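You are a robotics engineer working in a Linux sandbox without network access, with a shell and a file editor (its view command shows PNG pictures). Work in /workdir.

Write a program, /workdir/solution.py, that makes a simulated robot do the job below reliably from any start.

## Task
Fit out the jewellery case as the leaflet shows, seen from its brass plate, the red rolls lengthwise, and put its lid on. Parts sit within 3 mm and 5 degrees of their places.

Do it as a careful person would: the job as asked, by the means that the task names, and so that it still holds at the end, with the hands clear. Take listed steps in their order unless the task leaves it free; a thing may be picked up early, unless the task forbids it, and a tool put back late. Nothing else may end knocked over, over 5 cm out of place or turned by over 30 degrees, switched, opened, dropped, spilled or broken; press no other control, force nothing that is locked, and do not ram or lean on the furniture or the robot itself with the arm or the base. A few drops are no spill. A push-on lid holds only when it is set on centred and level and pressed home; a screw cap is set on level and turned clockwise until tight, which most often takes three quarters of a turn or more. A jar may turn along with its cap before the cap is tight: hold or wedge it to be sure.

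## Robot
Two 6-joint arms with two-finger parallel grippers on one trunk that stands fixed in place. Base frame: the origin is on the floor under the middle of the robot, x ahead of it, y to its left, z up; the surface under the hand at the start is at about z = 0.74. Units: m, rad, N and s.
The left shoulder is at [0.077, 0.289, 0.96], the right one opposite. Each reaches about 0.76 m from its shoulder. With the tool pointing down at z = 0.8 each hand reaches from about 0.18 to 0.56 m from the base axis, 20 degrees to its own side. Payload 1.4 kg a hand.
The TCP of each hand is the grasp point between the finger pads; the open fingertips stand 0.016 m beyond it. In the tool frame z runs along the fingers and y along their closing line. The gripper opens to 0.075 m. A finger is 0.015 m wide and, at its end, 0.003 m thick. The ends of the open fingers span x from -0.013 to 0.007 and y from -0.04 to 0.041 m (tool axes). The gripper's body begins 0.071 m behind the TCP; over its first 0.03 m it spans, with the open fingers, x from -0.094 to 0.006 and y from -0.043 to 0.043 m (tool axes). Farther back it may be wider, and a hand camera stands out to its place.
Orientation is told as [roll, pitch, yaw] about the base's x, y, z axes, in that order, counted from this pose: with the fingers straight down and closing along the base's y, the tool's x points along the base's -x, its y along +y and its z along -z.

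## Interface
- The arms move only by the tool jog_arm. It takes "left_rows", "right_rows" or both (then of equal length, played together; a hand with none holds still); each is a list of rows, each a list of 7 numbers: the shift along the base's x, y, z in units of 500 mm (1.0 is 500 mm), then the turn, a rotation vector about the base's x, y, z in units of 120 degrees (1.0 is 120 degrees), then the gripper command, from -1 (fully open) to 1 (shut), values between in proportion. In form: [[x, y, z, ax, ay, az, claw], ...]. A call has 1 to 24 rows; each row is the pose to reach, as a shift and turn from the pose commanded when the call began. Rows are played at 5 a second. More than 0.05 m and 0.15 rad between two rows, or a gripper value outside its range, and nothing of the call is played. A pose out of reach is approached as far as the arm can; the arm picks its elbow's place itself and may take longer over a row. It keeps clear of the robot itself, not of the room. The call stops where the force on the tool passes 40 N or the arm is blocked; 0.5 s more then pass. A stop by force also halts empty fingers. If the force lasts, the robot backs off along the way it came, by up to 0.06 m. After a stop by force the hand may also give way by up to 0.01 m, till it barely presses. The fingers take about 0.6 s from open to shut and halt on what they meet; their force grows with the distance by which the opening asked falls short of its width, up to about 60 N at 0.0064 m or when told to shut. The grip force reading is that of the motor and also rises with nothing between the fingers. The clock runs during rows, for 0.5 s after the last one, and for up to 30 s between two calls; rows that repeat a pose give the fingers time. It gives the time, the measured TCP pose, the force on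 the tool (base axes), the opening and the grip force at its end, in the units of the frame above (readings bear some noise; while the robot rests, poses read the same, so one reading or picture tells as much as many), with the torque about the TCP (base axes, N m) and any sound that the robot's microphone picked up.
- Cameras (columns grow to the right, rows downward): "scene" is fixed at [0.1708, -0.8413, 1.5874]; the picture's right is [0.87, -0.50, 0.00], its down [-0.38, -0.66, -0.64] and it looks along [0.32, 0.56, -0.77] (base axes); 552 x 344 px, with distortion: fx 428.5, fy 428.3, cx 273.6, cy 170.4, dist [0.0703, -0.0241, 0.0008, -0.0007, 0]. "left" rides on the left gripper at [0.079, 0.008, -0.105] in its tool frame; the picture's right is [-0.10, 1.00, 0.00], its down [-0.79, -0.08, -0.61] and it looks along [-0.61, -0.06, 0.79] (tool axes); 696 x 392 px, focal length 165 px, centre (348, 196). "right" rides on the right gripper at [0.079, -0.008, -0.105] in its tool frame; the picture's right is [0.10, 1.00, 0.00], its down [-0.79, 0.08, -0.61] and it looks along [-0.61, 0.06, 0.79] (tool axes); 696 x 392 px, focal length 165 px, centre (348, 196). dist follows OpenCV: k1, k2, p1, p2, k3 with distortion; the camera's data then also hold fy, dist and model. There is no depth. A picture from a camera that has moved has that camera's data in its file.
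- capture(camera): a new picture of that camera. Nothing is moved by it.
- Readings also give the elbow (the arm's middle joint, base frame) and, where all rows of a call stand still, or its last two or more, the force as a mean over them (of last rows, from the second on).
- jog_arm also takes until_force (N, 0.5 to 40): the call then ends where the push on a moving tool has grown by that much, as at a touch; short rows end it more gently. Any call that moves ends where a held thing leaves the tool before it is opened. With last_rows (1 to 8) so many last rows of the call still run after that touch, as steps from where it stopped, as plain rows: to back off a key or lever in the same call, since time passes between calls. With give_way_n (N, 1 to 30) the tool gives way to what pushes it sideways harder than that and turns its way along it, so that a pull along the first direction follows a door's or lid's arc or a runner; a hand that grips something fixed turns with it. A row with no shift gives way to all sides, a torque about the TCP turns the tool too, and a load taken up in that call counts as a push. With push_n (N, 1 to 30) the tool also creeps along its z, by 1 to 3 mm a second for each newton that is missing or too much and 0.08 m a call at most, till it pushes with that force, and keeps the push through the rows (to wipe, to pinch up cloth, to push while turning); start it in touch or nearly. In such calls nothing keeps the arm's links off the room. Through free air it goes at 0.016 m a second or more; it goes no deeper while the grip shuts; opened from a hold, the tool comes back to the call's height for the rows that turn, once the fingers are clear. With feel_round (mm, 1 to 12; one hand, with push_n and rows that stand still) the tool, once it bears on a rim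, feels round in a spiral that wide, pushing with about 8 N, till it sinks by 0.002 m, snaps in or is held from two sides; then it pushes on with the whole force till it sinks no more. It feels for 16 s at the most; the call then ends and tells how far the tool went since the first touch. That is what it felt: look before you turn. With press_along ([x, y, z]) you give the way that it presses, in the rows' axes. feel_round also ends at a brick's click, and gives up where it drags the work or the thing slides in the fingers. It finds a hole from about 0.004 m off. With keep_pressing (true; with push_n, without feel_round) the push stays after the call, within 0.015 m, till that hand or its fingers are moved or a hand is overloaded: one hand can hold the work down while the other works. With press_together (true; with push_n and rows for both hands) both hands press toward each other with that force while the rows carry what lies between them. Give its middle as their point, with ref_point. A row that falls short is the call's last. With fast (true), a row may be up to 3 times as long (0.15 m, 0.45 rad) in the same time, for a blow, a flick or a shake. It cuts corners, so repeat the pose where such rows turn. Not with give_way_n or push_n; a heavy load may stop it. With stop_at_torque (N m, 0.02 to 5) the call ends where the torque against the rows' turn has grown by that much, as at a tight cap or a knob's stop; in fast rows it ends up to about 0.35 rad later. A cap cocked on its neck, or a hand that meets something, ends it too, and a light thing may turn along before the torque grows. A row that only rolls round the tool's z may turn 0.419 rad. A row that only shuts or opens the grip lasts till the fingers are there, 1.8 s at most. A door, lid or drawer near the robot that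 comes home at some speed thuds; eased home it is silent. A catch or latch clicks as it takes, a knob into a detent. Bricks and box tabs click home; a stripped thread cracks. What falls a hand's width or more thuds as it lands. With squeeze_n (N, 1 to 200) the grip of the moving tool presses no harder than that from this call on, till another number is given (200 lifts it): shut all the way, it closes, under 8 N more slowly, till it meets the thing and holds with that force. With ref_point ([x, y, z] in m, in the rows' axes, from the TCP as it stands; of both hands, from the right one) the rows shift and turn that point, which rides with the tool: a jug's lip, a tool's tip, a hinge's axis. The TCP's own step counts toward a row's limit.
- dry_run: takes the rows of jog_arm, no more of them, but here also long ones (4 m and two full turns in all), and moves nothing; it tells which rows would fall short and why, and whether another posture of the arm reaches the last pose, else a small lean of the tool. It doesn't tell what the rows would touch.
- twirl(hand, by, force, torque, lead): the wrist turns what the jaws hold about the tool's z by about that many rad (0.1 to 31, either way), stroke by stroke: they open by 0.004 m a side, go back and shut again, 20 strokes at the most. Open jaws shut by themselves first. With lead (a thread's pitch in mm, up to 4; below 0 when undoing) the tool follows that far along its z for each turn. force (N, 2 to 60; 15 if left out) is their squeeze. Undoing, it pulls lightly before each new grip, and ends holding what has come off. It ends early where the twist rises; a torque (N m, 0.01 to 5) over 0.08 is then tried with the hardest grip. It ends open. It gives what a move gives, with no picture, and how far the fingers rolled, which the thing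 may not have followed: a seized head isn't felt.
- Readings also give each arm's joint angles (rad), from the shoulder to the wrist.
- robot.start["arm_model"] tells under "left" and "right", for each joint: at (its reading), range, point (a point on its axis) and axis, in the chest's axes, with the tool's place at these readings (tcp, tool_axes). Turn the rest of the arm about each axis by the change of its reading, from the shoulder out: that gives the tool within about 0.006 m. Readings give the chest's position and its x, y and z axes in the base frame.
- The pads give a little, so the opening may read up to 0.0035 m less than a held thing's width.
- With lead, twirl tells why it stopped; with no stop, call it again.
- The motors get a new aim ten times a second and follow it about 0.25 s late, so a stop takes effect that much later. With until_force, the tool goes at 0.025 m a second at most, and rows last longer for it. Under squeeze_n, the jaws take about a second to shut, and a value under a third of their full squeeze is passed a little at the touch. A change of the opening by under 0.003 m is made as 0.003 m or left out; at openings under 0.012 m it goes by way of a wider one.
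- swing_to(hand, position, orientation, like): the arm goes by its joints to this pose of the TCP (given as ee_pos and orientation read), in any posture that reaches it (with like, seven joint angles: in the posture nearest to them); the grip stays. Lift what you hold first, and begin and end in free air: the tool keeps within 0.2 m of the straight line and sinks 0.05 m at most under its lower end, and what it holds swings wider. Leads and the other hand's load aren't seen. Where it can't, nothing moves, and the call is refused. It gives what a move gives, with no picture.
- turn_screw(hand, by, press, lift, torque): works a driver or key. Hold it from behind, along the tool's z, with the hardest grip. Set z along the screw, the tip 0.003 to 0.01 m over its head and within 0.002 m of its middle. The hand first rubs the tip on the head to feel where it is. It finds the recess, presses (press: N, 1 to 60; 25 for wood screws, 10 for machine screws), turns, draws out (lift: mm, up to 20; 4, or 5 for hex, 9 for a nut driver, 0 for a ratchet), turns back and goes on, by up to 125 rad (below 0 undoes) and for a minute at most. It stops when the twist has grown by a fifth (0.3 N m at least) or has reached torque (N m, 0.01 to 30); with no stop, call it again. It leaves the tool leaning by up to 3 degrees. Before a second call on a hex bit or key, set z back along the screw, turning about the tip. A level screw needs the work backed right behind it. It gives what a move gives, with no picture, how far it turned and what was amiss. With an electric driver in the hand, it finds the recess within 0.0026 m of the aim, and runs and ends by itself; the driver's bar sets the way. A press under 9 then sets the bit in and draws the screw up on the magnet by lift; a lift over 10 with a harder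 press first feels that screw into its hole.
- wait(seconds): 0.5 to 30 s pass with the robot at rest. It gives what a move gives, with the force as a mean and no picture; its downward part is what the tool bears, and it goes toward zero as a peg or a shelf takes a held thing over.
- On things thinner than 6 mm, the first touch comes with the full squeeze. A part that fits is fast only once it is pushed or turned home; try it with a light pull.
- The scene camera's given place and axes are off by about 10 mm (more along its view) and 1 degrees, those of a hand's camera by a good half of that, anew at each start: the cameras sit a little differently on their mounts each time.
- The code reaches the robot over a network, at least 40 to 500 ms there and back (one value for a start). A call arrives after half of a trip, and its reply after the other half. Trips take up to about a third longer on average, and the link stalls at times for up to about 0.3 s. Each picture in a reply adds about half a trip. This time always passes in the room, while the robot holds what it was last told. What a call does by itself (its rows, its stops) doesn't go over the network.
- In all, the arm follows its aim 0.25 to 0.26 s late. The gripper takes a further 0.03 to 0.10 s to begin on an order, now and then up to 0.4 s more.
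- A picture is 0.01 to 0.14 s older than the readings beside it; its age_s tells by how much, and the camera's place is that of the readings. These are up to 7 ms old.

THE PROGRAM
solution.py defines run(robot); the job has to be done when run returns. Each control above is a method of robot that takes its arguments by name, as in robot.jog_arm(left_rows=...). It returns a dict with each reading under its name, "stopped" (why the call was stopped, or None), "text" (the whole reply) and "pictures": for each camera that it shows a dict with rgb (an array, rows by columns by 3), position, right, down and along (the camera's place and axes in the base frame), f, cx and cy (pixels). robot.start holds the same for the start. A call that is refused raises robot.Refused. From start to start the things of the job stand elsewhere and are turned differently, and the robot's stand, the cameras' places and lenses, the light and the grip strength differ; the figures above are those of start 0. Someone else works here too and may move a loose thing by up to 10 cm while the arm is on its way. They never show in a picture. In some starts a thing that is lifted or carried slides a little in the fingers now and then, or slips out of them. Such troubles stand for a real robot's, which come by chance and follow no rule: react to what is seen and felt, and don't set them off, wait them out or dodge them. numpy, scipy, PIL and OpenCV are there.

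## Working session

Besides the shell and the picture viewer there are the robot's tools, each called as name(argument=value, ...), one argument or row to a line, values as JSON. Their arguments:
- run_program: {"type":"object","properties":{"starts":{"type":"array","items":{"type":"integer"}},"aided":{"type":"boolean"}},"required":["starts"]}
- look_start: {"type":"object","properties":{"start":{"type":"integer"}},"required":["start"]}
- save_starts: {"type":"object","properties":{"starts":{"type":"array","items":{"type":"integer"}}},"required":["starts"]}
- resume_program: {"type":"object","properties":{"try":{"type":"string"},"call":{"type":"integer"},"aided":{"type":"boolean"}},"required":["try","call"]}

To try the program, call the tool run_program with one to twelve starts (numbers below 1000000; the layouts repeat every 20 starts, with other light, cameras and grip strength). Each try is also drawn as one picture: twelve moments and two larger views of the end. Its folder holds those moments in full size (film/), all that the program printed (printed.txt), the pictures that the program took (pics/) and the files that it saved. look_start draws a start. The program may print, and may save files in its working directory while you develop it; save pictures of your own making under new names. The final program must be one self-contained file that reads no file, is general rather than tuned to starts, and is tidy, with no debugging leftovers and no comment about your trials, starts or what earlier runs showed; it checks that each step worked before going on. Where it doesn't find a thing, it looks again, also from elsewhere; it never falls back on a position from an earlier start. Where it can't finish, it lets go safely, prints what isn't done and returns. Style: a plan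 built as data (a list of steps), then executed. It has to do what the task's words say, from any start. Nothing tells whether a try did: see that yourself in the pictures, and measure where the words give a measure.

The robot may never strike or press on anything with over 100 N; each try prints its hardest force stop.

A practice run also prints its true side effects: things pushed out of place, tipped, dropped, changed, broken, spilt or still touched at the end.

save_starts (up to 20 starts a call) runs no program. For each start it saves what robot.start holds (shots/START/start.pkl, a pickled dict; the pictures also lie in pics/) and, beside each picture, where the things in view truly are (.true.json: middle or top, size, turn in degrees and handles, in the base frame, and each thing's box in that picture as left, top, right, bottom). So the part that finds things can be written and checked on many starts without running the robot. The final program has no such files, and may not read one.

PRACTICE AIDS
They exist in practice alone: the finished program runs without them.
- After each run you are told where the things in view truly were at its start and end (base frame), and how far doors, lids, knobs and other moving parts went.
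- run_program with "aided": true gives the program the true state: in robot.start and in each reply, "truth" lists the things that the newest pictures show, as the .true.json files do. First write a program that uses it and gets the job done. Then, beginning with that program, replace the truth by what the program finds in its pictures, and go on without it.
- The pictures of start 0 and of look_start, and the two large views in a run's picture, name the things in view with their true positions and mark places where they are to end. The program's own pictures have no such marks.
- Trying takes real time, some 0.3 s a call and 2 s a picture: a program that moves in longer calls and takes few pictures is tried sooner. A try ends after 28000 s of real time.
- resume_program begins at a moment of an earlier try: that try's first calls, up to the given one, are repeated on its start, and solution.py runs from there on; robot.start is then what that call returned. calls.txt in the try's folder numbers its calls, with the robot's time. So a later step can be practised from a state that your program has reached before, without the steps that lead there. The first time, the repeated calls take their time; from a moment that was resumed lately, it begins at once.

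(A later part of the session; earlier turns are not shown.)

```bash
cd /workdir; cat src/a_geom.py src/b_shapes.py src/d_arm.py
```

```text
import contextlib
import itertools
import math
from dataclasses import dataclass, field, replace

import cv2
import numpy as np
from scipy import ndimage
from scipy.optimize import least_squares
from scipy.spatial.transform import Rotation
from scipy.special import expit

MM = 0.001
DEG = math.pi / 180
TABLE_Z = 0.74
UP = np.array([0.0, 0.0, 1.0])
TOOL_DOWN = np.diag([-1.0, 1.0, -1.0])


# ---------------------------------------------------------------- geometry

def rot(vector):
    return cv2.Rodrigues(np.asarray(vector, float))[0]


def rotvec(matrix):
    return Rotation.from_matrix(matrix).as_rotvec()


def frame(position=(0, 0, 0), matrix=None):
    pose = np.eye(4)
    pose[:3, 3] = position
    if matrix is not None:
        pose[:3, :3] = matrix
    return pose


def upright(x, y, z, yaw=0.0):
    return frame((x, y, z), rot((0, 0, yaw)))


def inverse(pose):
    return frame(-pose[:3, :3].T @ pose[:3, 3], pose[:3, :3].T)


def apply(pose, points):
    return np.asarray(points, float) @ pose[:3, :3].T + pose[:3, 3]


def nudge(twist):
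    """The pose of a shift and a rotation vector, six numbers in all."""
    return frame(twist[:3], rot(twist[3:]))


def twist_of(pose):
    return np.concatenate([pose[:3, 3], rotvec(pose[:3, :3])])


def shifted(pose, shift):
    return frame(pose[:3, 3] + shift, pose[:3, :3])


def raised(pose, height):
    return shifted(pose, UP * height)


def yaw_of(pose):
    return math.atan2(pose[1, 0], pose[0, 0])


def tilt_of(pose):
    return math.acos(np.clip(pose[2, 2], -1, 1))


def unit(vectors):
    return vectors / np.maximum(np.linalg.norm(vectors, axis=-1, keepdims=True), 1e-12)


def wrap(angle, period=2 * math.pi):
    return (angle + period / 2) % period - period / 2


class Kinematics:
    """Forward and closed-form inverse kinematics of one arm, from the robot's own arm model."""

    JOINTS = [0, 1, 3, 4, 5, 6]
    HOME = np.array([0, 0, 1, 1, 1, 0]) * math.pi / 2    # arm ahead, tool straight down

    def __init__(self, model, chest):
        self.zero = np.array(model["at"])[self.JOINTS]
        self.limits = np.array(model["range"])[self.JOINTS]
        self.points = np.array(model["point"])[self.JOINTS] + chest
        self.axes = unit(np.array(model["axis"])[self.JOINTS])
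        self.tool = frame(np.array(model["tcp"]) + chest, rot(rotvec(np.array(model["tool_axes"]).T)))
        self.tool, self.axes, self.points = self.chain(self.HOME)
        self.zero = self.HOME
        self.base = self.points[0]
        wrist = np.array([*self.points[5, :2], self.points[4, 2]])
        self.wrist_in_tool = apply(inverse(self.tool), wrist)
        self.links = [(b - a)[[0, 2]] for a, b in zip(self.points[1:4], [*self.points[2:4], wrist])]

    def chain(self, q):
        """The tool's pose, and each joint's axis and a point on it."""
        matrix, shift, axes, points = np.eye(3), np.zeros(3), [], []
        for axis, point, angle in zip(self.axes, self.points, q - self.zero):
            axes.append(matrix @ axis)
            points.append(matrix @ point + shift)
            matrix = matrix @ rot(axis * angle)
            shift = points[-1] - matrix @ point
        return frame(shift, matrix) @ self.tool, np.array(axes), np.array(points)

    def forward(self, q):
        return self.chain(q)[0]

    def jacobian(self, q):
        pose, axes, points = self.chain(q)
        return np.vstack([np.cross(axes, pose[:3, 3] - points).T, axes.T])

    def solve(self, pose):
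        """Joint angles with the elbow up, or None where the pose is too far away."""
        wrist = apply(pose, self.wrist_in_tool) - self.base
        bearing = math.atan2(wrist[1], wrist[0])
        local = rot((0, 0, -bearing)) @ pose[:3, :3] @ self.tool[:3, :3].T
        pitch = math.atan2(local[0, 2], local[2, 2])
        side = -math.asin(np.clip(local[1, 2], -1, 1))
        roll = math.atan2(local[1, 0], local[1, 1])
        upper, fore, hand = (math.hypot(*link) for link in self.links)
        shoulder = self.points[1] - self.base
        out = math.hypot(wrist[0], wrist[1]) - shoulder[0] + hand * math.sin(pitch)
        high = wrist[2] - shoulder[2] + hand * math.cos(pitch)
        cosine = (out ** 2 + high ** 2 - upper ** 2 - fore ** 2) / (2 * upper * fore)
        if abs(cosine) >= 1:
            return None
        bend = math.acos(cosine)
        lean = math.atan2(out, high) - math.atan2(fore * math.sin(bend), upper + fore * cosine)
        q2 = lean - math.atan2(*self.links[0])
        q3 = lean + bend - math.atan2(*self.links[1]) - q2
        return self.HOME + [bearing * np.sign(self.axes[0, 2]), q2, q3, pitch - q2 - q3,
                            side * np.sign(self.axes[4, 0]), roll * np.sign(self.axes[5, 2])]

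    def margin(self, q):
        """How far, in rad, the joints are from their limits and the elbow from straight."""
        if q is None:
            return -1.0
        bend = q[2] - self.HOME[2] + math.atan2(*self.links[1]) - math.atan2(*self.links[0])
        return min((q - self.limits[:, 0]).min(), (self.limits[:, 1] - q).min(), 0.5 * (bend - 0.22))


# ---------------------------------------------------------------- what the things look like

# hue (degrees), its half width and the least saturation, in the plane of log(R/G) and log(B/G)
HUES = {"red": (7, 17, 0.25), "green": (-150, 17, 0.2), "blue": (113, 18, 0.32),
        "walnut": (-31, 15, 0.14), "beech": (-60, 14, 0.1), "brass": (-70, 16, 0.3)}
# weights of R, G and B whose sum steps up where a thing of that colour begins
TINTS = {"red": (0.4, -1.0, 0.0), "green": (-1.0, 0.6, -0.2), "blue": (-0.55, -0.6, 0.55),
         "walnut": (1.5, -1.0, -0.5), "light": (0.45, 0.45, 0.1), "dark": (-0.45, -0.45, -0.1),
         "lining": (0.0, 0.2, 0.8)}

RIM = 30.4 * MM           # top of the case's liner, and of the dividers in it
FLOOR = 6.3 * MM
LEDGE = 21.4 * MM         # top of the walnut wall, where the lid rests
PITCH = 29.64 * MM        # half the distance between two cells
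LINER = np.array([86.6, 57.0]) * MM    # half the room inside the liner


@dataclass(eq=False)
class Shape:
    """A rigid thing, about the middle of its underside, with x along its length."""

    name: str
    size: np.ndarray
    period: float                  # the least turn after which it looks the same
    colour: str
    paint: list                    # (colour, x, y, half length, half width) in mm, seen from above
    level: float                   # the height at which that pattern shows
    boxes: np.ndarray              # its solid parts, each by two corners
    edges: np.ndarray              # rows of point, direction, way inward and tint
    lumps: list = field(default_factory=list)    # convex clouds of points whose outline shows


def line(a, b, inward, tint, count, trim=1.5):
    """Rows for points along an edge from a to b, given in mm."""
    a, b = np.array(a, float), np.array(b, float)
    length = np.linalg.norm(b - a)
    along = np.linspace(trim, length - trim, count) if count > 1 else np.array([length / 2])
    points = (a + np.outer(along / length, b - a)) * MM
    return np.hstack([points, np.tile([*(b - a) / length, *inward, *TINTS[tint]], (count, 1))])


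def face(x0, x1, y0, y1, z, tint, counts, sides="snwe", inward=1):
    """The chosen edges of a level rectangle; inward is -1 for a hole."""
    ends = {"s": ((x0, y0, z), (x1, y0, z), (0, inward, 0), tint, counts[0]),
            "n": ((x0, y1, z), (x1, y1, z), (0, -inward, 0), tint, counts[0]),
            "w": ((x0, y0, z), (x0, y1, z), (inward, 0, 0), tint, counts[1]),
            "e": ((x1, y0, z), (x1, y1, z), (-inward, 0, 0), tint, counts[1])}
    return np.vstack([line(*ends[side]) for side in sides])


def corners(low, high):
    return np.array(list(itertools.product(*zip(low, high))), float)


def rounded_box(low, high, radius):
    """Points on the corners of a box with rounded edges, given in mm."""
    octant = unit(np.array([(i, j, 4.0 - i - j) for i in range(5) for j in range(5 - i)]))
    centres = corners(np.add(low, radius), np.subtract(high, radius))
    signs = corners((-1, -1, -1), (1, 1, 1))
    return np.vstack([centre + radius * sign * octant for centre, sign in zip(centres, signs)]) * MM


def case_shape():
    rim, floor, ledge, pitch, (inner_x, inner_y) = RIM / MM, FLOOR / MM, LEDGE / MM, PITCH / MM, LINER / MM
    outer_x, outer_y, liner, slot = 99.0, 69.3, 3.6, 3.2
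    edges = [face(-outer_x, outer_x, -outer_y, outer_y, ledge, "walnut", (25, 18)),
             face(-outer_x, outer_x, -outer_y, outer_y, 0, "dark", (12, 8)),
             face(-inner_x, inner_x, -inner_y, inner_y, floor, "lining", (20, 14))]
    boxes = []
    for side in (-1, 1):
        y0, y1 = sorted((side * inner_y, side * (inner_y + liner)))
        for x0, x1, sides in ((-inner_x, -pitch - slot, "sne"), (slot - pitch, pitch - slot, "snwe"),
                              (pitch + slot, inner_x, "snw")):
            edges.append(face(x0, x1, y0, y1, rim, "light", (10, 2), sides))
            boxes.append(((x0, y0, 0), (x1, y1, rim)))
        x0, x1 = sorted((side * inner_x, side * (inner_x + liner)))
        for y0, y1, sides in ((-inner_y, -slot, "nwe"), (slot, inner_y, "swe")):
            edges.append(face(x0, x1, y0, y1, rim, "light", (2, 10), sides))
            boxes.append(((x0, y0, 0), (x1, y1, rim)))
        y0, y1 = sorted((side * (inner_y + liner), side * outer_y))
        x0, x1 = sorted((side * (inner_x + liner), side * outer_x))
        boxes += [((-outer_x, y0, 0), (outer_x, y1, ledge)), ((x0, -outer_y, 0), (x1, outer_y, ledge))]
    paint = [("walnut", 0, 0, 102, 72), ("beech", 0, 0, 90, 60)]
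    return Shape("case", np.array([198, 138.6, rim]) * MM, math.pi, "walnut", paint, 20 * MM,
                 np.array(boxes) * MM, np.vstack(edges))


def lid_shape():
    outer_y, top, window_x, window_y, bar = 69.5, 23.0, 83.5, 54.1, 8.8
    edges = [face(-99, 99, -outer_y, outer_y, top, "walnut", (30, 20)),
             face(-99, 99, -outer_y, outer_y, 0, "dark", (14, 10)),
             face(-window_x, window_x, bar, window_y, top, "walnut", (20, 7), inward=-1),
             face(-window_x, window_x, -window_y, -bar, top, "walnut", (20, 7), inward=-1)]
    boxes = [((-99, -outer_y, 0), (99, -window_y, top)), ((-99, window_y, 0), (99, outer_y, top)),
             ((-99, -outer_y, 0), (-window_x, outer_y, top)), ((window_x, -outer_y, 0), (99, outer_y, top)),
             ((-99, -bar, 15), (99, bar, top)), ((-11, -11, top), (11, 11, 49))]
    paint = [("walnut", 0, 0, 102, 72), (None, 0, 0, 80, 50), ("walnut", 0, 0, 90, 9)]
    return Shape("lid", np.array([198, 138.6, 48]) * MM, math.pi, "walnut", paint, 18 * MM,
                 np.array(boxes) * MM, np.vstack(edges))


def divider_shape(name, length, notches):
    cuts = [-length / 2, *(x + side * 3.2 for x in notches for side in (-1, 1)), length / 2]
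    edges = [face(x0, x1, -2.5, 2.5, 24, "light", (int((x1 - x0) / 4), 4)) for x0, x1 in zip(cuts[::2], cuts[1::2])]
    box = np.array([(-length / 2, -2.5, 0), (length / 2, 2.5, 24)]) * MM
    return Shape(name, np.array([length, 5, 24]) * MM, math.pi, "beech", [("beech", 0, 0, length / 2, 7)],
                 12 * MM, box[None], np.vstack(edges))


def rack_shape(dividers):
    """The rack as it looks with these (shape, pose) of dividers in it."""
    edges = [np.hstack([shape.edges[:, :3] + pose[:3, 3], shape.edges[:, 3:]]) for shape, pose in dividers]
    paint = [("beech", 0, 0, 56, 50)]
    paint += [("beech", *pose[:2, 3] / MM, shape.size[0] / 2 / MM, 7) for shape, pose in dividers]
    return Shape("rack", np.array([100, 104, 12]) * MM, 2 * math.pi, "beech", paint, 17 * MM,
                 np.array([((-50, -52, 0), (50, 52, 8))]) * MM, np.vstack(edges))


def cross_edges(shape):
    """The shape with only those edges that run across it."""
    return replace(shape, edges=shape.edges[abs(shape.edges[:, 4]) > 0.5])


def pad_shape(name, colour, period, lumps):
    return Shape(name, np.array([53, 53, 34]) * MM, period, colour, [(colour, 0, 0, 29, 29)], 19 * MM,
                 np.array([((-26.5, -26.5, 0), (26.5, 26.5, 34))]) * MM, np.zeros((0, 12)),
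                 [rounded_box(*lump) for lump in lumps])


def fingers_shape():
    """The outline of the open fingers in the tool's frame, as their own camera sees it."""
    edges = []
    for side in (-1, 1):
        tip, knee, root = (6.7, side * 40.0, 16), (7.1, side * 44.3, -10.6), (7.2, side * 56.5, -40)
        front, back, heel = (6.7, side * 37.5, 16), (-5.7, side * 37.5, 16), (-31.8, side * 37.5, -20)
        edges += [line(tip, knee, (0, -side, 0), "dark", 12, 3), line(knee, root, (0, -side, 0), "dark", 16, 3),
                  line(back, heel, (0, side, 0), "dark", 20, 3), line(front, back, (0, side, 0), "dark", 4, 3),
                  line(front, tip, (0, 0, -1), "dark", 3, 1)]
    return Shape("fingers", np.zeros(3), 2 * math.pi, "dark", [], 0.0, np.zeros((0, 2, 3)), np.vstack(edges))


FINGERS = fingers_shape()
CASE = case_shape()
LID = lid_shape()
LONG = divider_shape("long divider", 179, (-PITCH / MM, PITCH / MM))
SHORT = divider_shape("short divider", 120, ())
DIVIDERS = (LONG, SHORT)
RACKED = [(shape, upright(0, y * MM, 5 * MM)) for shape, y in ((SHORT, -40), (SHORT, 0), (LONG, 40))]
RACK = rack_shape(RACKED)
GREEN = pad_shape("green cushion", "green", math.pi / 2, [((-26.5, -26.5, 0), (26.5, 26.5, 34), 5.4)])
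BLUE = pad_shape("blue pad", "blue", math.pi / 2, [((-26.5, -26.5, 0), (26.5, 26.5, 34), 1.7)])
RED = pad_shape("red pad", "red", math.pi, [((-26.5, -26.5, 0), (26.5, 26.5, 26), 1.1)]
                + [((-26.5, y - 8.5, 14), (26.5, y + 8.5, 34.2), 5.5) for y in (-17.9, 0, 17.9)])


# ---------------------------------------------------------------- one arm

OPEN = 75 * MM
TIP = 16 * MM                                         # the fingertips beyond the TCP
LAG = np.array([5, 23, 14, 10, 12, 8]) * 1e-3         # by how much friction makes each joint trail its command
STIFFNESS = np.array([80, 80, 80, 10, 10, 10])        # of the joints, in N m a rad
SHOULDER = np.array([0, 1, 0, 0, 0, 0])
WRIST = np.array([0, 0, 0, 1, 1, 1])
SHAKE = (3.4, -2.9, 2.4, -1.9, 1.4, -1.0, 0.5, 0.0)   # a dying wobble, in units of that lag
FINGER = [np.array(part) * MM for part in (
    [(7, 0, 16), (7, 2.5, 16), (-6, 0, 16), (7, 7.5, -13), (7, 0, -13), (-27, 0, -13)],
    [(7, 7.5, -13), (7, 0, -13), (-27, 0, -13), (7, 26, -56), (7, 0, -56), (-70, 0, -56)])]
PALM = np.vstack([corners((-74, -66, -71), (9, 66, -55)), corners((-94, -43, -100), (6, 43, -71))]) * MM


class Trouble(Exception):
    """A step did not work."""


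def claw_for(opening):
    return float(np.clip(1 - 2 * opening / OPEN, -1, 1))


def hand_parts(opening):
    """The fingers and the palm as convex clouds of points in the tool's frame."""
    return [(part + (0, opening / 2, 0)) * (1, side, 1) for part in FINGER for side in (-1, 1)] + [PALM]


def split_turn(matrix):
    """A tool's orientation as a heading and a lean (a level rotation vector) under that heading."""
    x, y, z, w = Rotation.from_matrix(matrix @ TOOL_DOWN).as_quat()
    heading = 2 * math.atan2(z, w)
    return heading, rotvec(rot((0, 0, -heading)) @ matrix @ TOOL_DOWN)


def tool_turn(heading, lean=0.0, roll=0.0):
    """The tool's orientation; with a lean above zero the fingers point away from the camera."""
    return rot((0, 0, heading)) @ rot((roll, 0, 0)) @ rot((0, -lean, 0)) @ TOOL_DOWN


class Arm:
    """An arm with its gripper and camera. Poses are true ones, joint angles are as the motors read them."""

    def __init__(self, robot, side):
        self.robot, self.side, self.reply = robot, side, robot.start
        self.model = Kinematics(robot.start["arm_model"][side], np.array(robot.start["chest position"]))
        self.offsets, self.skew = np.zeros(6), np.eye(4)    # what the readings miss, at the joints and the tool
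        self.bias, self.lag = np.zeros(6), LAG               # what the commands add against sag and friction
        self.command, self.claw, self.squeeze = self.read_pose(), -1.0, 200.0
        self.commanded_joints = self.joints
        picture = robot.start["pictures"][side]
        self.given_mount = self.mount = inverse(self.command) @ self.given_camera(picture)
        colours = picture["rgb"][:len(picture["rgb"]) // 2].reshape(-1, 3) + 1.0
        light = colours.mean(1)
        self.white = np.median((colours / light[:, None])[light >= np.percentile(light, 70)], 0)

    # ---- readings

    def read_pose(self):
        turn = Rotation.from_euler("xyz", self.reply[self.side + "_orientation"]).as_matrix()
        return frame(self.reply[self.side + "_ee_pos"], turn @ TOOL_DOWN)

    def joints_at(self, read_pose):
        solved = self.model.solve(read_pose)
        read = np.array(self.reply[self.side + "_joint angles"])[self.model.JOINTS]
        return read if solved is None else 0.65 * solved + 0.35 * read

    @property
    def joints(self):
        return self.joints_at(self.read_pose())

    @property
    def pose(self):
        return self.forward(self.joints)

    @property
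    def opening(self):
        return self.reply[self.side + "_grip_width"]

    def forward(self, joints):
        return self.model.forward(joints + self.offsets) @ self.skew

    def solve(self, pose):
        joints = self.model.solve(pose @ inverse(self.skew))
        return None if joints is None else joints - self.offsets

    def margin(self, pose):
        return self.model.margin(self.solve(pose))

    # ---- pictures

    @staticmethod
    def given_camera(picture):
        axes = np.array([picture["right"], picture["down"], picture["along"]]).T
        return frame(picture["position"], rot(rotvec(axes)))

    def look(self):
        picture = self.robot.capture(camera=self.side)["pictures"][self.side]
        view = View((picture["rgb"] / self.white).astype(np.float32), picture["f"],
                    (picture["cx"] - 0.5, picture["cy"] - 0.5))
        view.joints = self.joints_at(self.given_camera(picture) @ inverse(self.given_mount))
        view.opening = self.opening
        return self.situate(view)

    def situate(self, view):
        """Give a view of this arm its camera's pose, and mark what the hand covers."""
        view.tool = self.forward(view.joints)
        view.camera = view.tool @ self.mount
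        view.covered[:] = 0
        for part in hand_parts(view.opening):
            view.cover(apply(view.tool, part))
        return view

    def find_mount(self, views):
        """Where the camera sits on the hand, from the open fingers, which all its pictures share."""
        mean = View(np.mean([view.image for view in views], 0), views[0].focal, views[0].centre)
        spread = (4 * MM, 4 * MM, 8 * MM, 0.007, 0.007, 0.007)
        fits = (mean.fit(FINGERS, frame((0, 0, depth)) @ inverse(self.given_mount), spread, about=np.eye(4))
                for depth in (0, -8 * MM, 8 * MM))
        self.mount = inverse(max(fits, key=lambda fit: fit.share).pose)

    # ---- moving

    def play(self, commands):
        """Command these joint angles in turn, in as few calls as their number allows."""
        poses, last = [], self.command
        for joints in commands:
            pose = self.model.forward(np.clip(joints, self.model.limits[:, 0] + 0.01, self.model.limits[:, 1] - 0.01))
            step = twist_of(inverse(last) @ pose)
            count = int(max(np.linalg.norm(step[:3]) / 0.048, np.linalg.norm(step[3:]) / 0.145)) + 1
            poses += [last @ nudge(step * k / count) for k in range(1, count)] + [pose]
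            last = pose
        for first in range(0, len(poses), 24):
            batch = poses[first:first + 24]
            rows = [[*((pose[:3, 3] - self.command[:3, 3]) / 0.5).tolist(),
                     *(rotvec(pose[:3, :3] @ self.command[:3, :3].T) / (120 * DEG)).tolist(), self.claw]
                    for pose in batch]
            try:
                self.reply = self.robot.jog_arm(**{self.side + "_rows": rows}, squeeze_n=self.squeeze)
            except self.robot.Refused as refusal:
                raise Trouble(f"a move of the {self.side} arm was refused: {refusal}") from None
            if self.reply["stopped"] or "out of reach" in self.reply["text"]:
                reason = self.reply["stopped"] or "out of reach"
                self.reset()
                raise Trouble(f"the {self.side} arm's move ended early: {reason}")
            self.command, self.commanded_joints = batch[-1], commands[-1]

    def follow(self, path):
        """Go through these joint angles, with each command ahead by what friction takes."""
        steps = np.diff([self.joints, *path], axis=0)
        leads = self.lag * np.tanh(steps / 0.002)
        self.play(self.bias + np.vstack([path + leads, path[-1] + np.outer((1, 1, 0.3), leads[-1])]))
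        if abs(steps[-1]).max() < 0.06:
            self.learn(path[-1], np.sign(steps[-1]) * (abs(steps[-1]) > 0.003) * (1 - WRIST))

    def learn(self, wanted, ways):
        """Correct sag and friction by what the joints that went slowly those ways have missed."""
        miss = np.clip(wanted - self.joints, -0.015, 0.015) * abs(ways)
        self.bias = np.where(ways, np.clip(self.bias + 0.4 * miss, -0.75 * LAG, 0.75 * LAG), self.bias)
        self.lag = np.clip(self.lag + 0.3 * miss * ways, 0.5 * LAG, 1.6 * LAG)

    def stretch(self, start, goal, pace):
        """Joint angles along a straight way, turning the way round that the wrist allows."""
        first, last = self.solve(start), self.solve(goal)
        if self.model.margin(last) < 0:
            raise Trouble(f"the {self.side} arm does not reach {goal[:3, 3].round(3)}")
        (heading, lean), (end_heading, end_lean) = split_turn(start[:3, :3]), split_turn(goal[:3, :3])
        rough = 0 if first is None else (last - first)[[0, 5]] @ np.sign(self.model.axes[[0, 5], 2])
        turn = rough + wrap(end_heading - heading - rough)
        way = goal[:3, 3] - start[:3, 3]
        count = int(max(np.linalg.norm(way) / pace, math.hypot(turn, *(end_lean - lean)) / 0.12)) + 1
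        path = [self.solve(frame(start[:3, 3] + share * way,
                                 rot((0, 0, heading + share * turn)) @ rot(lean + share * (end_lean - lean)) @ TOOL_DOWN))
                for share in np.arange(1, count + 1) / count]
        return [joints for joints in path if joints is not None]

    def move(self, *poses, pace=0.03):
        stops = [self.pose, *poses]
        self.follow([joints for a, b in zip(stops, stops[1:]) for joints in self.stretch(a, b, pace)])

    def travel(self, goal, height, front):
        """Go over the things with the TCP at that height, and turn only nearer to the robot than x = front."""
        start = self.pose
        ends = [raised(pose, max(height - pose[2, 3], 0)) for pose in (start, goal)]
        step = twist_of(inverse(ends[0]) @ ends[1])
        far = np.linalg.norm(step[:3]) > 0.06 or np.linalg.norm(step[3:]) > 0.3
        inner = [shifted(pose, (front - pose[0, 3], 0, 0)) for pose in ends if far and pose[0, 3] > front + 0.01]
        self.move(*(pose for pose in (ends[0], *inner, ends[1]) if self.margin(pose) > 0), goal)

    def rates(self, joints, point):
        """How each joint moves and turns a point that rides with the tool."""
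        rates = self.model.jacobian(joints + self.offsets)
        return np.vstack([rates[:3] + np.cross(rates[3:].T, point - self.forward(joints)[:3, 3]).T, rates[3:]])

    def small_move(self, grasp, goal, start=None):
        """Joint angles that give the held part the goal's place and heading, by the shoulder's lift and the wrist."""
        joints, free, hold = self.joints if start is None else start, [1, 3, 4, 5], inverse(grasp)
        for _ in range(3):
            part = self.forward(joints) @ hold
            rates = self.rates(joints, part[:3, 3])[np.ix_([0, 1, 2, 5], free)]
            miss = np.append((goal - part)[:3, 3], wrap(yaw_of(goal) - yaw_of(part)))
            joints[free] += np.clip(np.linalg.lstsq(rates, miss, rcond=0.01)[0], -0.1, 0.1)
        return joints

    def shake_to(self, joints):
        """Bring the wrist to these angles: a dying wobble leaves it in the middle of its friction."""
        self.play([np.where(WRIST, joints + self.bias + size * LAG, self.commanded_joints) for size in SHAKE])
        miss = (joints - self.joints) * WRIST
        self.bias = np.clip(self.bias + miss * np.clip(abs(miss) / 0.012, 0.3, 0.9), -0.06, 0.06)

    def nod(self, point, rise):
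        """Raise or lower a point that rides with the tool by the shoulder alone; return the share of the way made."""
        start = self.joints
        turn = SHOULDER * rise / self.rates(start, point)[2, 1]
        self.play([np.where(SHOULDER, start + share * turn + self.bias + self.lag * np.sign(turn), self.commanded_joints)
                   for share in (0.4, 1, 1)])
        made = (self.joints - start)[1] / turn[1]
        if made > 0.75 or rise > 0:
            self.learn(start + turn, np.sign(turn))
        return made

    def dip(self, point, depth):
        """Lower a point by a light step; tell whether it is still free."""
        return self.nod(point, -depth) > 0.65 or self.nod(point, -max(depth, 4 * MM)) > 0.35

    def press(self, joints, point, forces):
        """Ease toward these angles, the wrist trembling free of its friction, and push at a point with each force."""
        start = self.joints
        shares = np.minimum(np.arange(1, len(forces) + 1) / 3, 1)[:, None]
        tremble = np.append(1.7 * (-1) ** np.arange(len(forces) - 1), 0)[:, None] * LAG * WRIST
        lead = self.lag * np.tanh((joints - start) / 0.002) * (1 - WRIST)
        give = forces @ self.rates(start, point)[:3] / STIFFNESS
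        self.play(start + shares * (joints - start) + self.bias + lead + tremble + give)

    def relax(self):
        """Let the arm rest where it is, pressing on nothing."""
        self.play([self.joints + self.bias] * 2)

    def grip(self, opening, squeeze=200.0):
        self.claw, self.squeeze = claw_for(opening), squeeze
        self.play([self.joints + self.bias] * 7)

    def rise(self, height):
        """Go straight up by that much, or as far as the arm reaches."""
        poses = [raised(self.pose, share * height) for share in (1, 0.7, 0.4)]
        for pose in [pose for pose in poses if self.margin(pose) > 0.02][:1]:
            self.move(pose, pace=0.01)

    def reset(self):
        """Make the commanded pose known again after a move that has ended early."""
        self.command, self.commanded_joints = self.read_pose(), self.joints
        if not self.reply["stopped"]:
            angles = Rotation.from_matrix(self.command[:3, :3] @ TOOL_DOWN).as_euler("xyz")
            with contextlib.suppress(self.robot.Refused):
                self.reply = self.robot.swing_to(hand=self.side, position=self.command[:3, 3].tolist(),
                                                 orientation=angles.tolist())


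def calibrate(arms, records):
    """Fit what the arms' readings miss, so that each thing stands level in one place in all views.

    A record is (arm, view, shape, sighting).
    """
    shapes = list(dict.fromkeys(shape for _, _, shape, _ in records))
    places = [max((fit for _, _, seen, fit in records if seen is shape), key=lambda fit: fit.count).pose
              for shape in shapes]
    least = np.diag(np.array([0.8 * MM] * 3 + [0.004] * 3) ** 2)
    terms = []
    for arm, view, shape, fit in records:
        doubt = np.linalg.inv(fit.certainty + np.eye(6)) + least * (np.linalg.norm((view.camera - fit.pose)[:3, 3]) / 0.22) ** 2
        terms.append((arms.index(arm), view.joints, arm.mount @ inverse(view.camera) @ fit.pose, shapes.index(shape),
                      np.linalg.cholesky(np.linalg.inv(doubt)).T))
    usual = np.tile([0.04] * 6 + [1.5 * MM] * 3 + [0.012] * 3, len(arms))

    def misses(values):
        errors, spots = values[:len(usual)].reshape(-1, 12), values[len(usual):].reshape(-1, 3)
        skews = [nudge(error[6:]) for error in errors]
        intos = [inverse(upright(x, y, TABLE_Z, yaw)) for x, y, yaw in spots]
        rows = [weight @ twist_of(intos[thing] @ arms[k].model.forward(joints + errors[k, :6]) @ skews[k] @ local)
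                for k, joints, local, thing, weight in terms]
        return np.concatenate([row / (1 + row @ row / 30) ** 0.35 for row in rows] + [values[:len(usual)] / usual])

    start = np.concatenate([np.append(arm.offsets, twist_of(arm.skew)) for arm in arms]
                           + [(*place[:2, 3], yaw_of(place)) for place in places])
    values = least_squares(misses, start, x_scale="jac", max_nfev=25).x
    for arm, error in zip(arms, values[:len(usual)].reshape(-1, 12)):
        arm.offsets, arm.skew = error[:6], nudge(error[6:])
```

```bash
cd /workdir; cat src/g_job.py src/h_main.py
```

```text
# ---------------------------------------------------------------- taking and carrying a part

FIRM = np.array([1 * MM, 0.6 * MM, 1 * MM, 0.012, 0.015, 0.012])    # doubts about a held part, with y across the
SLID = np.array([5 * MM, 0.6 * MM, 5 * MM, 0.012, 0.1, 0.012])      # fingers and z up, and about one that has slid
CARRY = 70 * MM                                                     # a carried part's underside over the table


class Carrying:
    """A part, the arm that works on it, and the tool's pose on the part while it is held."""

    def __init__(self, bench, part):
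        self.bench, self.part, self.shape, self.how = bench, part, part.shape, HANDLING[part.shape]
        self.arm, self.grasp = bench.right, None

    def held_pose(self):
        return self.arm.pose @ inverse(self.grasp)

    def is_held(self):
        return self.arm.claw == 1 and -3.6 < self.arm.opening / MM - self.how.width < 4

    def take(self, transfer):
        arm, goal = self.arm, self.part.pose @ transfer.approach
        arm.claw = claw_for(self.how.open_to * MM)
        arm.move(raised(goal, 24 * MM), pace=0.012)
        arm.shake_to(arm.solve(raised(goal, 24 * MM)))
        arm.move(goal, pace=0.008)
        if gap(arm.pose, goal) > 2 * MM or arm.pose[2, 3] > goal[2, 3] + 3 * MM:
            arm.follow([arm.small_move(transfer.approach, self.part.pose)])
        arm.grip(0, self.how.squeeze)
        if not self.is_held():
            raise Trouble(f"the fingers shut to {arm.opening / MM:.0f} mm on the {self.shape.name}")
        self.grasp = transfer.grasp @ inverse(nudge(twist_of(inverse(arm.pose) @ goal) * (1, 0, 1, 0, 1, 0)))
        arm.move(raised(arm.pose, 20 * MM), raised(self.part.pose @ self.grasp, 55 * MM), pace=0.012)
        self.check_hold(arm.look())

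    def check_hold(self, view):
        """See how the part sits in the fingers; of a divider, seen edge on, little more than its end shows that."""
        guess = view.tool @ inverse(self.grasp)
        self.part.put(guess)
        if not self.is_held():
            raise Trouble(f"the {self.shape.name} has slipped out of the fingers")
        across, trust = view.tool[:3, 1], np.ones(6)
        along = unit(np.cross(across, guess[:3, 2]))
        pinch = frame(apply(view.tool, (0, 0, 9 * MM)), np.array([along, across, np.cross(along, across)]).T)
        if self.shape in DIVIDERS:
            trust = np.array([1, 1, 0.05, 0.3, 0.03, 1])
        firm, slid = (view.fit(self.shape, guess, spread * trust, about=pinch) for spread in (FIRM, SLID))
        fit = slid if slid.share > firm.share + 0.07 else firm
        if fit.share > 0.5:
            self.part.put(fit.pose)
            self.grasp = nudge(twist_of(inverse(fit.pose) @ view.tool))

    def carry(self, pose):
        tool = pose @ self.grasp
        self.bench.go(self.arm, tool, TABLE_Z + CARRY + (tool - pose)[2, 3])

    def let_go(self):
        self.arm.relax()
        self.arm.grip(self.how.loosen_to * MM)
        self.grasp = None
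        self.arm.rise(60 * MM)

    def set_down(self, spot):
        self.carry(raised(spot, 40 * MM))
        self.check_hold(self.arm.look())
        self.arm.move(raised(spot, 6 * MM) @ self.grasp, pace=0.008)
        for _ in range(4):
            if not self.arm.dip(self.held_pose()[:3, 3], 5 * MM):
                break
        self.part.put(upright(*self.held_pose()[:2, 3], TABLE_Z, yaw_of(self.held_pose())))
        self.let_go()

    def put_aside(self):
        """Stand the held part on the handiest free spot of the table."""
        here, others = self.held_pose(), [thing for thing in self.bench.things if thing is not self.part]
        spots = [(cost + strain(self.arm, spot @ self.grasp) + 4 * gap(spot, here), spot)
                 for cost, free in free_spots(self.shape, others, self.bench.area) for spot in alike(self.shape, free)]
        spots = [(cost + crowding(self.arm, spot @ self.grasp, self.how.open_to * MM, others), spot)
                 for cost, spot in sorted(spots, key=lambda entry: entry[0])[:60] if cost < math.inf]
        if not spots:
            raise Trouble(f"there is no room to put the {self.shape.name} down")
        self.set_down(min(spots, key=lambda entry: entry[0])[1])


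# ---------------------------------------------------------------- feeling for the slots

STEP = 5.0    # mm by which a part is lowered at a time
PLAY = 0.7    # mm to each side of a divider in its slots


class Feel:
    """Weighted guesses at how a held divider really stands to its seat, judged by where it has caught.

    A gate is a point of its underside that gets below some height only within the play on one side. Lengths in mm.
    """

    def __init__(self, shape):
        half, rim, ledge = shape.size[0] / 2 / MM, (RIM - FLOOR) / MM, (LEDGE - FLOOR) / MM
        gates = [(end * half, 0, side, rim) for end in (-1, 1) for side in (-1, 1)]
        gates += [(end * half, end, 0, ledge) for end in (-1, 1)] + [(end * half, 0, 0, 0) for end in (-1, 1)]
        if shape is SHORT:
            gates += [gate for side in (-1, 1) for gate in ((0, 0, side, rim), (0, side, 0, rim / 2))]
        self.along, way_x, way_y, self.heights = np.array(gates).T
        self.levers = np.array([way_x, way_y, way_y * self.along])
        self.sided = self.heights > 0
        self.random = np.random.default_rng(0)
        errors = self.random.standard_t(3, (20000, 5)) * (0.8, 0.5, 0.004, 1.3, 0.012)
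        crossing = self.random.uniform(-PLAY, PLAY, (len(errors), 2)) @ self.levers[:2] * (self.along == 0)
        self.outs, self.ups = errors[:, :3] @ self.levers + crossing, errors[:, 3:4] + errors[:, 4:] * self.along
        self.weights = np.full(len(errors), 1 / len(errors))

    def gaps(self, offset):
        """For each guess and gate, by how much the divider misses it and how far above it it is."""
        moved = apply(offset, np.outer(self.along, (MM, 0, 0))) / MM
        out = (moved[:, 0] - self.along) * self.levers[0] + moved[:, 1] * self.levers[1] - PLAY
        return np.where(self.sided, out, 9) + self.outs, moved[:, 2] - self.heights + self.ups

    def learn(self, offset, caught, drift):
        out, high = self.gaps(offset)
        out = out + np.clip(high, -2, 0) * (drift @ self.levers[:2])
        odds = (1 - 0.9 * expit((out - 0.6) / 0.3) * expit((-high - 2.5) / 0.6) * (high > -STEP - 3)).prod(1)
        if caught:
            odds *= 0.005 + (expit(out / 0.2) * np.exp(-((high + 1) / 1.2) ** 2 / 2)).max(1)
        self.weights = self.weights * odds / (self.weights @ odds)

    def best_shift(self, offset, drift):
        """The shift in x, y and heading with which the next step down most likely passes."""
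        drawn = self.random.choice(len(self.weights), 300, p=self.weights)
        out, high = (values[drawn] for values in self.gaps(offset))
        out = out + np.clip(high, 0, STEP) * (drift @ self.levers[:2])
        urgency, shift = np.where(high < STEP + 1, 0.95, 0.2) * self.sided, np.zeros(3)
        for scale in (2.0, 0.7, 0.25):
            trials = shift + SAMPLES[:150, :3] * scale * (1, 1, 0.008)
            passing = (1 - urgency * expit((out + (trials @ self.levers)[:, None]) / 0.25)).prod(2).mean(1)
            shift = trials[passing.argmax()]
        return shift

    def chance_in(self, offset):
        """How likely the divider has passed all gates."""
        return self.weights @ (self.gaps(offset)[1][:, self.sided].max(1) < -3)


# ---------------------------------------------------------------- fitting a part

PUSH = 1.0    # N that hold a pad or the lid snug against its leading corner's stop
PERCHED = np.array([3 * MM, 3 * MM, 8 * MM, 0.12, 0.12, 0.05])       # doubts about a part that has been let go,
SLOTTED = np.array([2 * MM, 0.2 * MM, 6 * MM, 0.004, 0.06, 0.002])   # and about a divider that its slots guide


class Fitting(Carrying):
    """The work on one part, from wherever it lies to its seat. Heights are in mm over the seat."""

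    def __init__(self, bench, part, seat):
        super().__init__(bench, part)
        self.case, self.seat, self.rim = bench.case, seat, (RIM - seat[2, 3]) / MM
        self.corner, self.transfer, self.failed = np.ones(2), None, []

    def plan(self):
        bench = self.bench
        self.transfer = plan_transfer(bench.arms, self.part, self.seat, self.case, bench.things, bench.area, self.failed)
        if self.transfer is None:
            raise Trouble(f"no hand can bring the {self.shape.name} to its place")
        self.arm = self.transfer.arm

    def approach(self):
        """Hover over the part and look at it, anew if it has been moved meanwhile."""
        for _ in range(4):
            self.plan()
            expected = self.part.pose
            self.arm.claw = claw_for(OPEN)
            self.bench.go(self.arm, raised(expected @ self.transfer.approach, 55 * MM))
            if not self.bench.locate(self.arm.look(), self.part):
                self.bench.find_again(self.part)
            elif gap(expected, self.part.pose) < 15 * MM and abs(yaw_of(inverse(expected) @ self.part.pose)) < 0.15:
                return
        raise Trouble(f"the {self.shape.name} does not stay where it was seen")

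    @property
    def place(self):
        return self.case.pose @ self.seat

    def offset(self):
        """The held part's pose in its seat's frame."""
        return inverse(self.place) @ self.held_pose()

    def ends(self):
        """The leading and the trailing corner of the part's underside."""
        reach = np.append(self.corner * self.shape.size[:2] / 2, 0)
        return np.array([reach, -reach])

    def heights(self):
        return apply(self.offset(), self.ends())[:, 2] / MM

    def entering(self, height, aside=1.0, share=1.0):
        """The part's pose with its leading corner at that height."""
        shift = (*(self.corner * self.how.aside * aside * MM), 0)
        return self.place @ shifted(slanted(self.shape, self.corner, height * MM, share), shift)

    def sees_case(self):
        view = self.arm.look()
        self.part.put(self.held_pose())
        if self.shape not in DIVIDERS or not self.is_held():
            self.check_hold(view)
        return self.bench.locate(view, self.case)

    def hover(self):
        """Bring the part over its seat, wherever the case stands now."""
        back = -0.04 * unit((self.grasp @ self.arm.mount)[:3, 3] * (1, 1, 0))
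        for _ in range(3):
            above = self.entering(self.rim + 32)
            self.carry(above)
            if not self.sees_case():
                self.carry(raised(above @ frame(back), 0.04))
                if not self.sees_case():
                    raise Trouble("the case is not where it was")
            elif gap(above, self.entering(self.rim + 32)) < 10 * MM:
                return
        raise Trouble("the case does not stay where it was seen")

    def aim(self, goal, within, tries=3):
        """Give the part the goal's place and heading by the wrist alone, at the height that it has."""
        for _ in range(tries):
            now = self.held_pose()
            swing = abs(wrap(yaw_of(goal) - yaw_of(now))) * self.shape.size[0] / 2
            if math.hypot(gap(now, goal), swing) < within * MM:
                return
            self.arm.shake_to(self.arm.small_move(self.grasp, raised(goal, (now - goal)[2, 3])))

    def line_up(self, aside):
        """Come close over the rim, in a posture from which the shoulder and the wrist alone lead into the seat."""
        arm, above = self.arm, self.entering(self.rim + 13, aside)
        inside = arm.solve(self.entering(self.rim - 10, aside) @ self.grasp)
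        arm.move(arm.forward(arm.small_move(self.grasp, above, inside)), pace=0.008)
        self.aim(above, 1.5)
        self.sees_case()

    def feel_in(self):
        """Lower a divider step by step; where it catches, lift it and try the likeliest other spot."""
        arm, feel = self.arm, Feel(self.shape)
        for _ in range(22):
            rates = self.place[:3, :3].T @ arm.rates(arm.joints, self.held_pose()[:3, 3])[:3, 1]
            drift, offset = -rates[:2] / rates[2], self.offset()
            x, y, turn = feel.best_shift(offset, drift)
            self.aim(self.place @ shifted(offset @ upright(0, 0, 0, turn), (x * MM, y * MM, 0)), 0.55, 2)
            aimed = arm.joints
            caught = not arm.dip(self.held_pose()[:3, 3], STEP * MM)
            landed = inverse(self.place) @ arm.forward(np.where(SHOULDER, arm.joints, aimed)) @ inverse(self.grasp)
            feel.learn(landed, caught, drift)
            if feel.chance_in(landed) > 0.8 and (caught or self.heights()[0] < 1.5):
                return True
            if caught and arm.nod(self.held_pose()[:3, 3], 3.5 * MM) < 0.55:
                arm.nod(self.held_pose()[:3, 3], 2 * MM)
        return False

    def tip_in(self, aside):
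        """Dip the leading corner in, push it snug, and level the part out on its way down."""
        arm, hook = self.arm, self.rim - 5.5
        home, safe = (-1, 5) if self.shape is LID else (8, 20)
        for _ in range(8):
            depth = self.heights()[0] - hook
            if depth < 1:
                break
            self.aim(self.entering(hook, aside), 1.0 if depth < 12 else 3.0, 2)
            if not arm.dip(self.held_pose()[:3, 3], np.clip(depth, 2.5, 4 if depth < 12 else 7) * MM):
                break
        if self.heights()[0] > hook + 3:
            return False
        push = np.tile(self.place[:3, :2] @ (-np.sign(self.how.aside) * self.corner * PUSH), (9, 1))
        snug = self.entering(self.heights()[0], 0)
        arm.press(np.where(WRIST, arm.small_move(self.grasp, snug), arm.joints), snug[:3, 3], push)
        for share in (0.6, 0.3, 0, 0):
            goal = self.entering(home + share * (hook - home), 0, share)
            arm.press(arm.stretch(arm.pose, goal @ self.grasp, 1)[-1], goal[:3, 3], push * min(0.4 + 2 * share, 1))
            if (self.held_pose() - goal)[2, 3] > 7 * MM or self.heights().max() < home + 2.5:
                break
        return self.heights().max() < safe

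    def insert(self):
        self.seat = self.transfer.seat
        self.corner = leading_corner(self.shape, self.seat, self.transfer.grasp)
        for aside in (1.0, 1.5):
            self.hover()
            self.line_up(aside)
            if self.feel_in() if self.shape in DIVIDERS else self.tip_in(aside):
                self.part.put(self.place, self.case)
                return self.let_go()
            self.arm.relax()
            self.arm.rise(35 * MM)
        raise Trouble(f"the {self.shape.name} did not go in")

    def standing_out(self):
        """Look at the part, a divider from beside it; return how high its highest corner stands over its seat."""
        arm, thin = self.arm, self.shape in DIVIDERS
        arm.claw = claw_for(OPEN)
        poses = [shifted(arm.pose, side * thin * self.place[:3, 1]) for side in (-0.08, 0.08)]
        arm.move(max(poses, key=arm.margin), pace=0.02)
        view = arm.look()
        self.bench.locate(view, self.case)
        others = self.bench.screens(self.part)
        fits = [view.fit(self.shape, self.place, SLOTTED if thin else KNOWN, others)]
        if not is_good(fits[0], 0.85):
            fits += [view.fit(self.shape, raised(self.place, height * MM), SLOTTED if thin else PERCHED, others)
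                     for height in (6, 14, 24)]
        fit = max(fits, key=weight_of)
        self.part.put(fit.pose, self.case)
        tops = apply(inverse(self.place) @ fit.pose, corners((-0.5, -0.5, 0), (0.5, 0.5, 0)) * self.shape.size)
        return tops[:, 2].max() / MM if fit.share > 0.6 else math.inf

    def recover(self):
        """After a trouble, get the part onto the table or find out where it is."""
        if self.grasp is not None and self.is_held():
            self.put_aside()
        else:
            if self.grasp is not None:
                self.part.put(upright(*self.held_pose()[:2, 3], TABLE_Z, yaw_of(self.held_pose())))
            self.let_go()
            self.bench.find_again(self.part)

    def run(self):
        troubled = False
        for _ in range(8):
            try:
                if troubled:
                    self.recover()
                troubled = False
                self.approach()
                self.take(self.transfer)
                if self.transfer.spot is not None:
                    self.set_down(self.transfer.spot)
                    continue
                self.insert()
                if self.standing_out() < 5:
                    return self.part.put(self.place, self.case)
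                print(f"Trying again: the {self.shape.name} is not home")
            except Trouble as trouble:
                print("Trying again:", trouble)
                troubled = True
                self.failed += [self.transfer] if self.transfer else []
        raise Trouble(f"the {self.shape.name} could not be fitted")


# ---------------------------------------------------------------- the plan

@dataclass
class Step:
    title: str
    action: object
    arguments: tuple = ()


def fit_part(bench, shape, seat):
    """Bring the handiest loose part of this shape to a seat in the case."""
    loose = [thing for thing in bench.things if thing.shape is shape and thing.holder is not bench.case]
    Fitting(bench, min(loose, key=lambda thing: np.linalg.norm(thing.pose[:3, 3] - bench.right.model.base)), seat).run()


def make_plan():
    """The leaflet's steps; seats are in the case's frame, with the brass plate at -y."""
    seats = [("long divider", LONG, upright(0, 0, FLOOR)),
             ("left short divider", SHORT, upright(-PITCH, 0, FLOOR, 90 * DEG)),
             ("right short divider", SHORT, upright(PITCH, 0, FLOOR, 90 * DEG)),
             ("green cushion, back middle", GREEN, upright(0, PITCH, FLOOR)),
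             ("red pad, back left", RED, upright(-2 * PITCH, PITCH, FLOOR)),
             ("red pad, back right", RED, upright(2 * PITCH, PITCH, FLOOR)),
             ("blue pad, front left", BLUE, upright(-2 * PITCH, -PITCH, FLOOR)),
             ("blue pad, front right", BLUE, upright(2 * PITCH, -PITCH, FLOOR)),
             ("lid", LID, upright(0, 0, LEDGE + 1 * MM))]
    return [Step("find the case and its parts", Bench.survey, ({CASE: 1, LID: 1, RACK: 1, RED: 2, GREEN: 1, BLUE: 2},)),
            Step("find the brass plate", Bench.face_case),
            *(Step("fit the " + title, fit_part, (shape, seat)) for title, shape, seat in seats)]


def run(robot):
    bench, plan = Bench(robot), make_plan()
    for index, step in enumerate(plan):
        try:
            step.action(bench, *step.arguments)
        except Trouble as trouble:
            print(f"Stopped: {trouble}. Not done: " + "; ".join(left.title for left in plan[index:]))
            break
        print("Done:", step.title)
```

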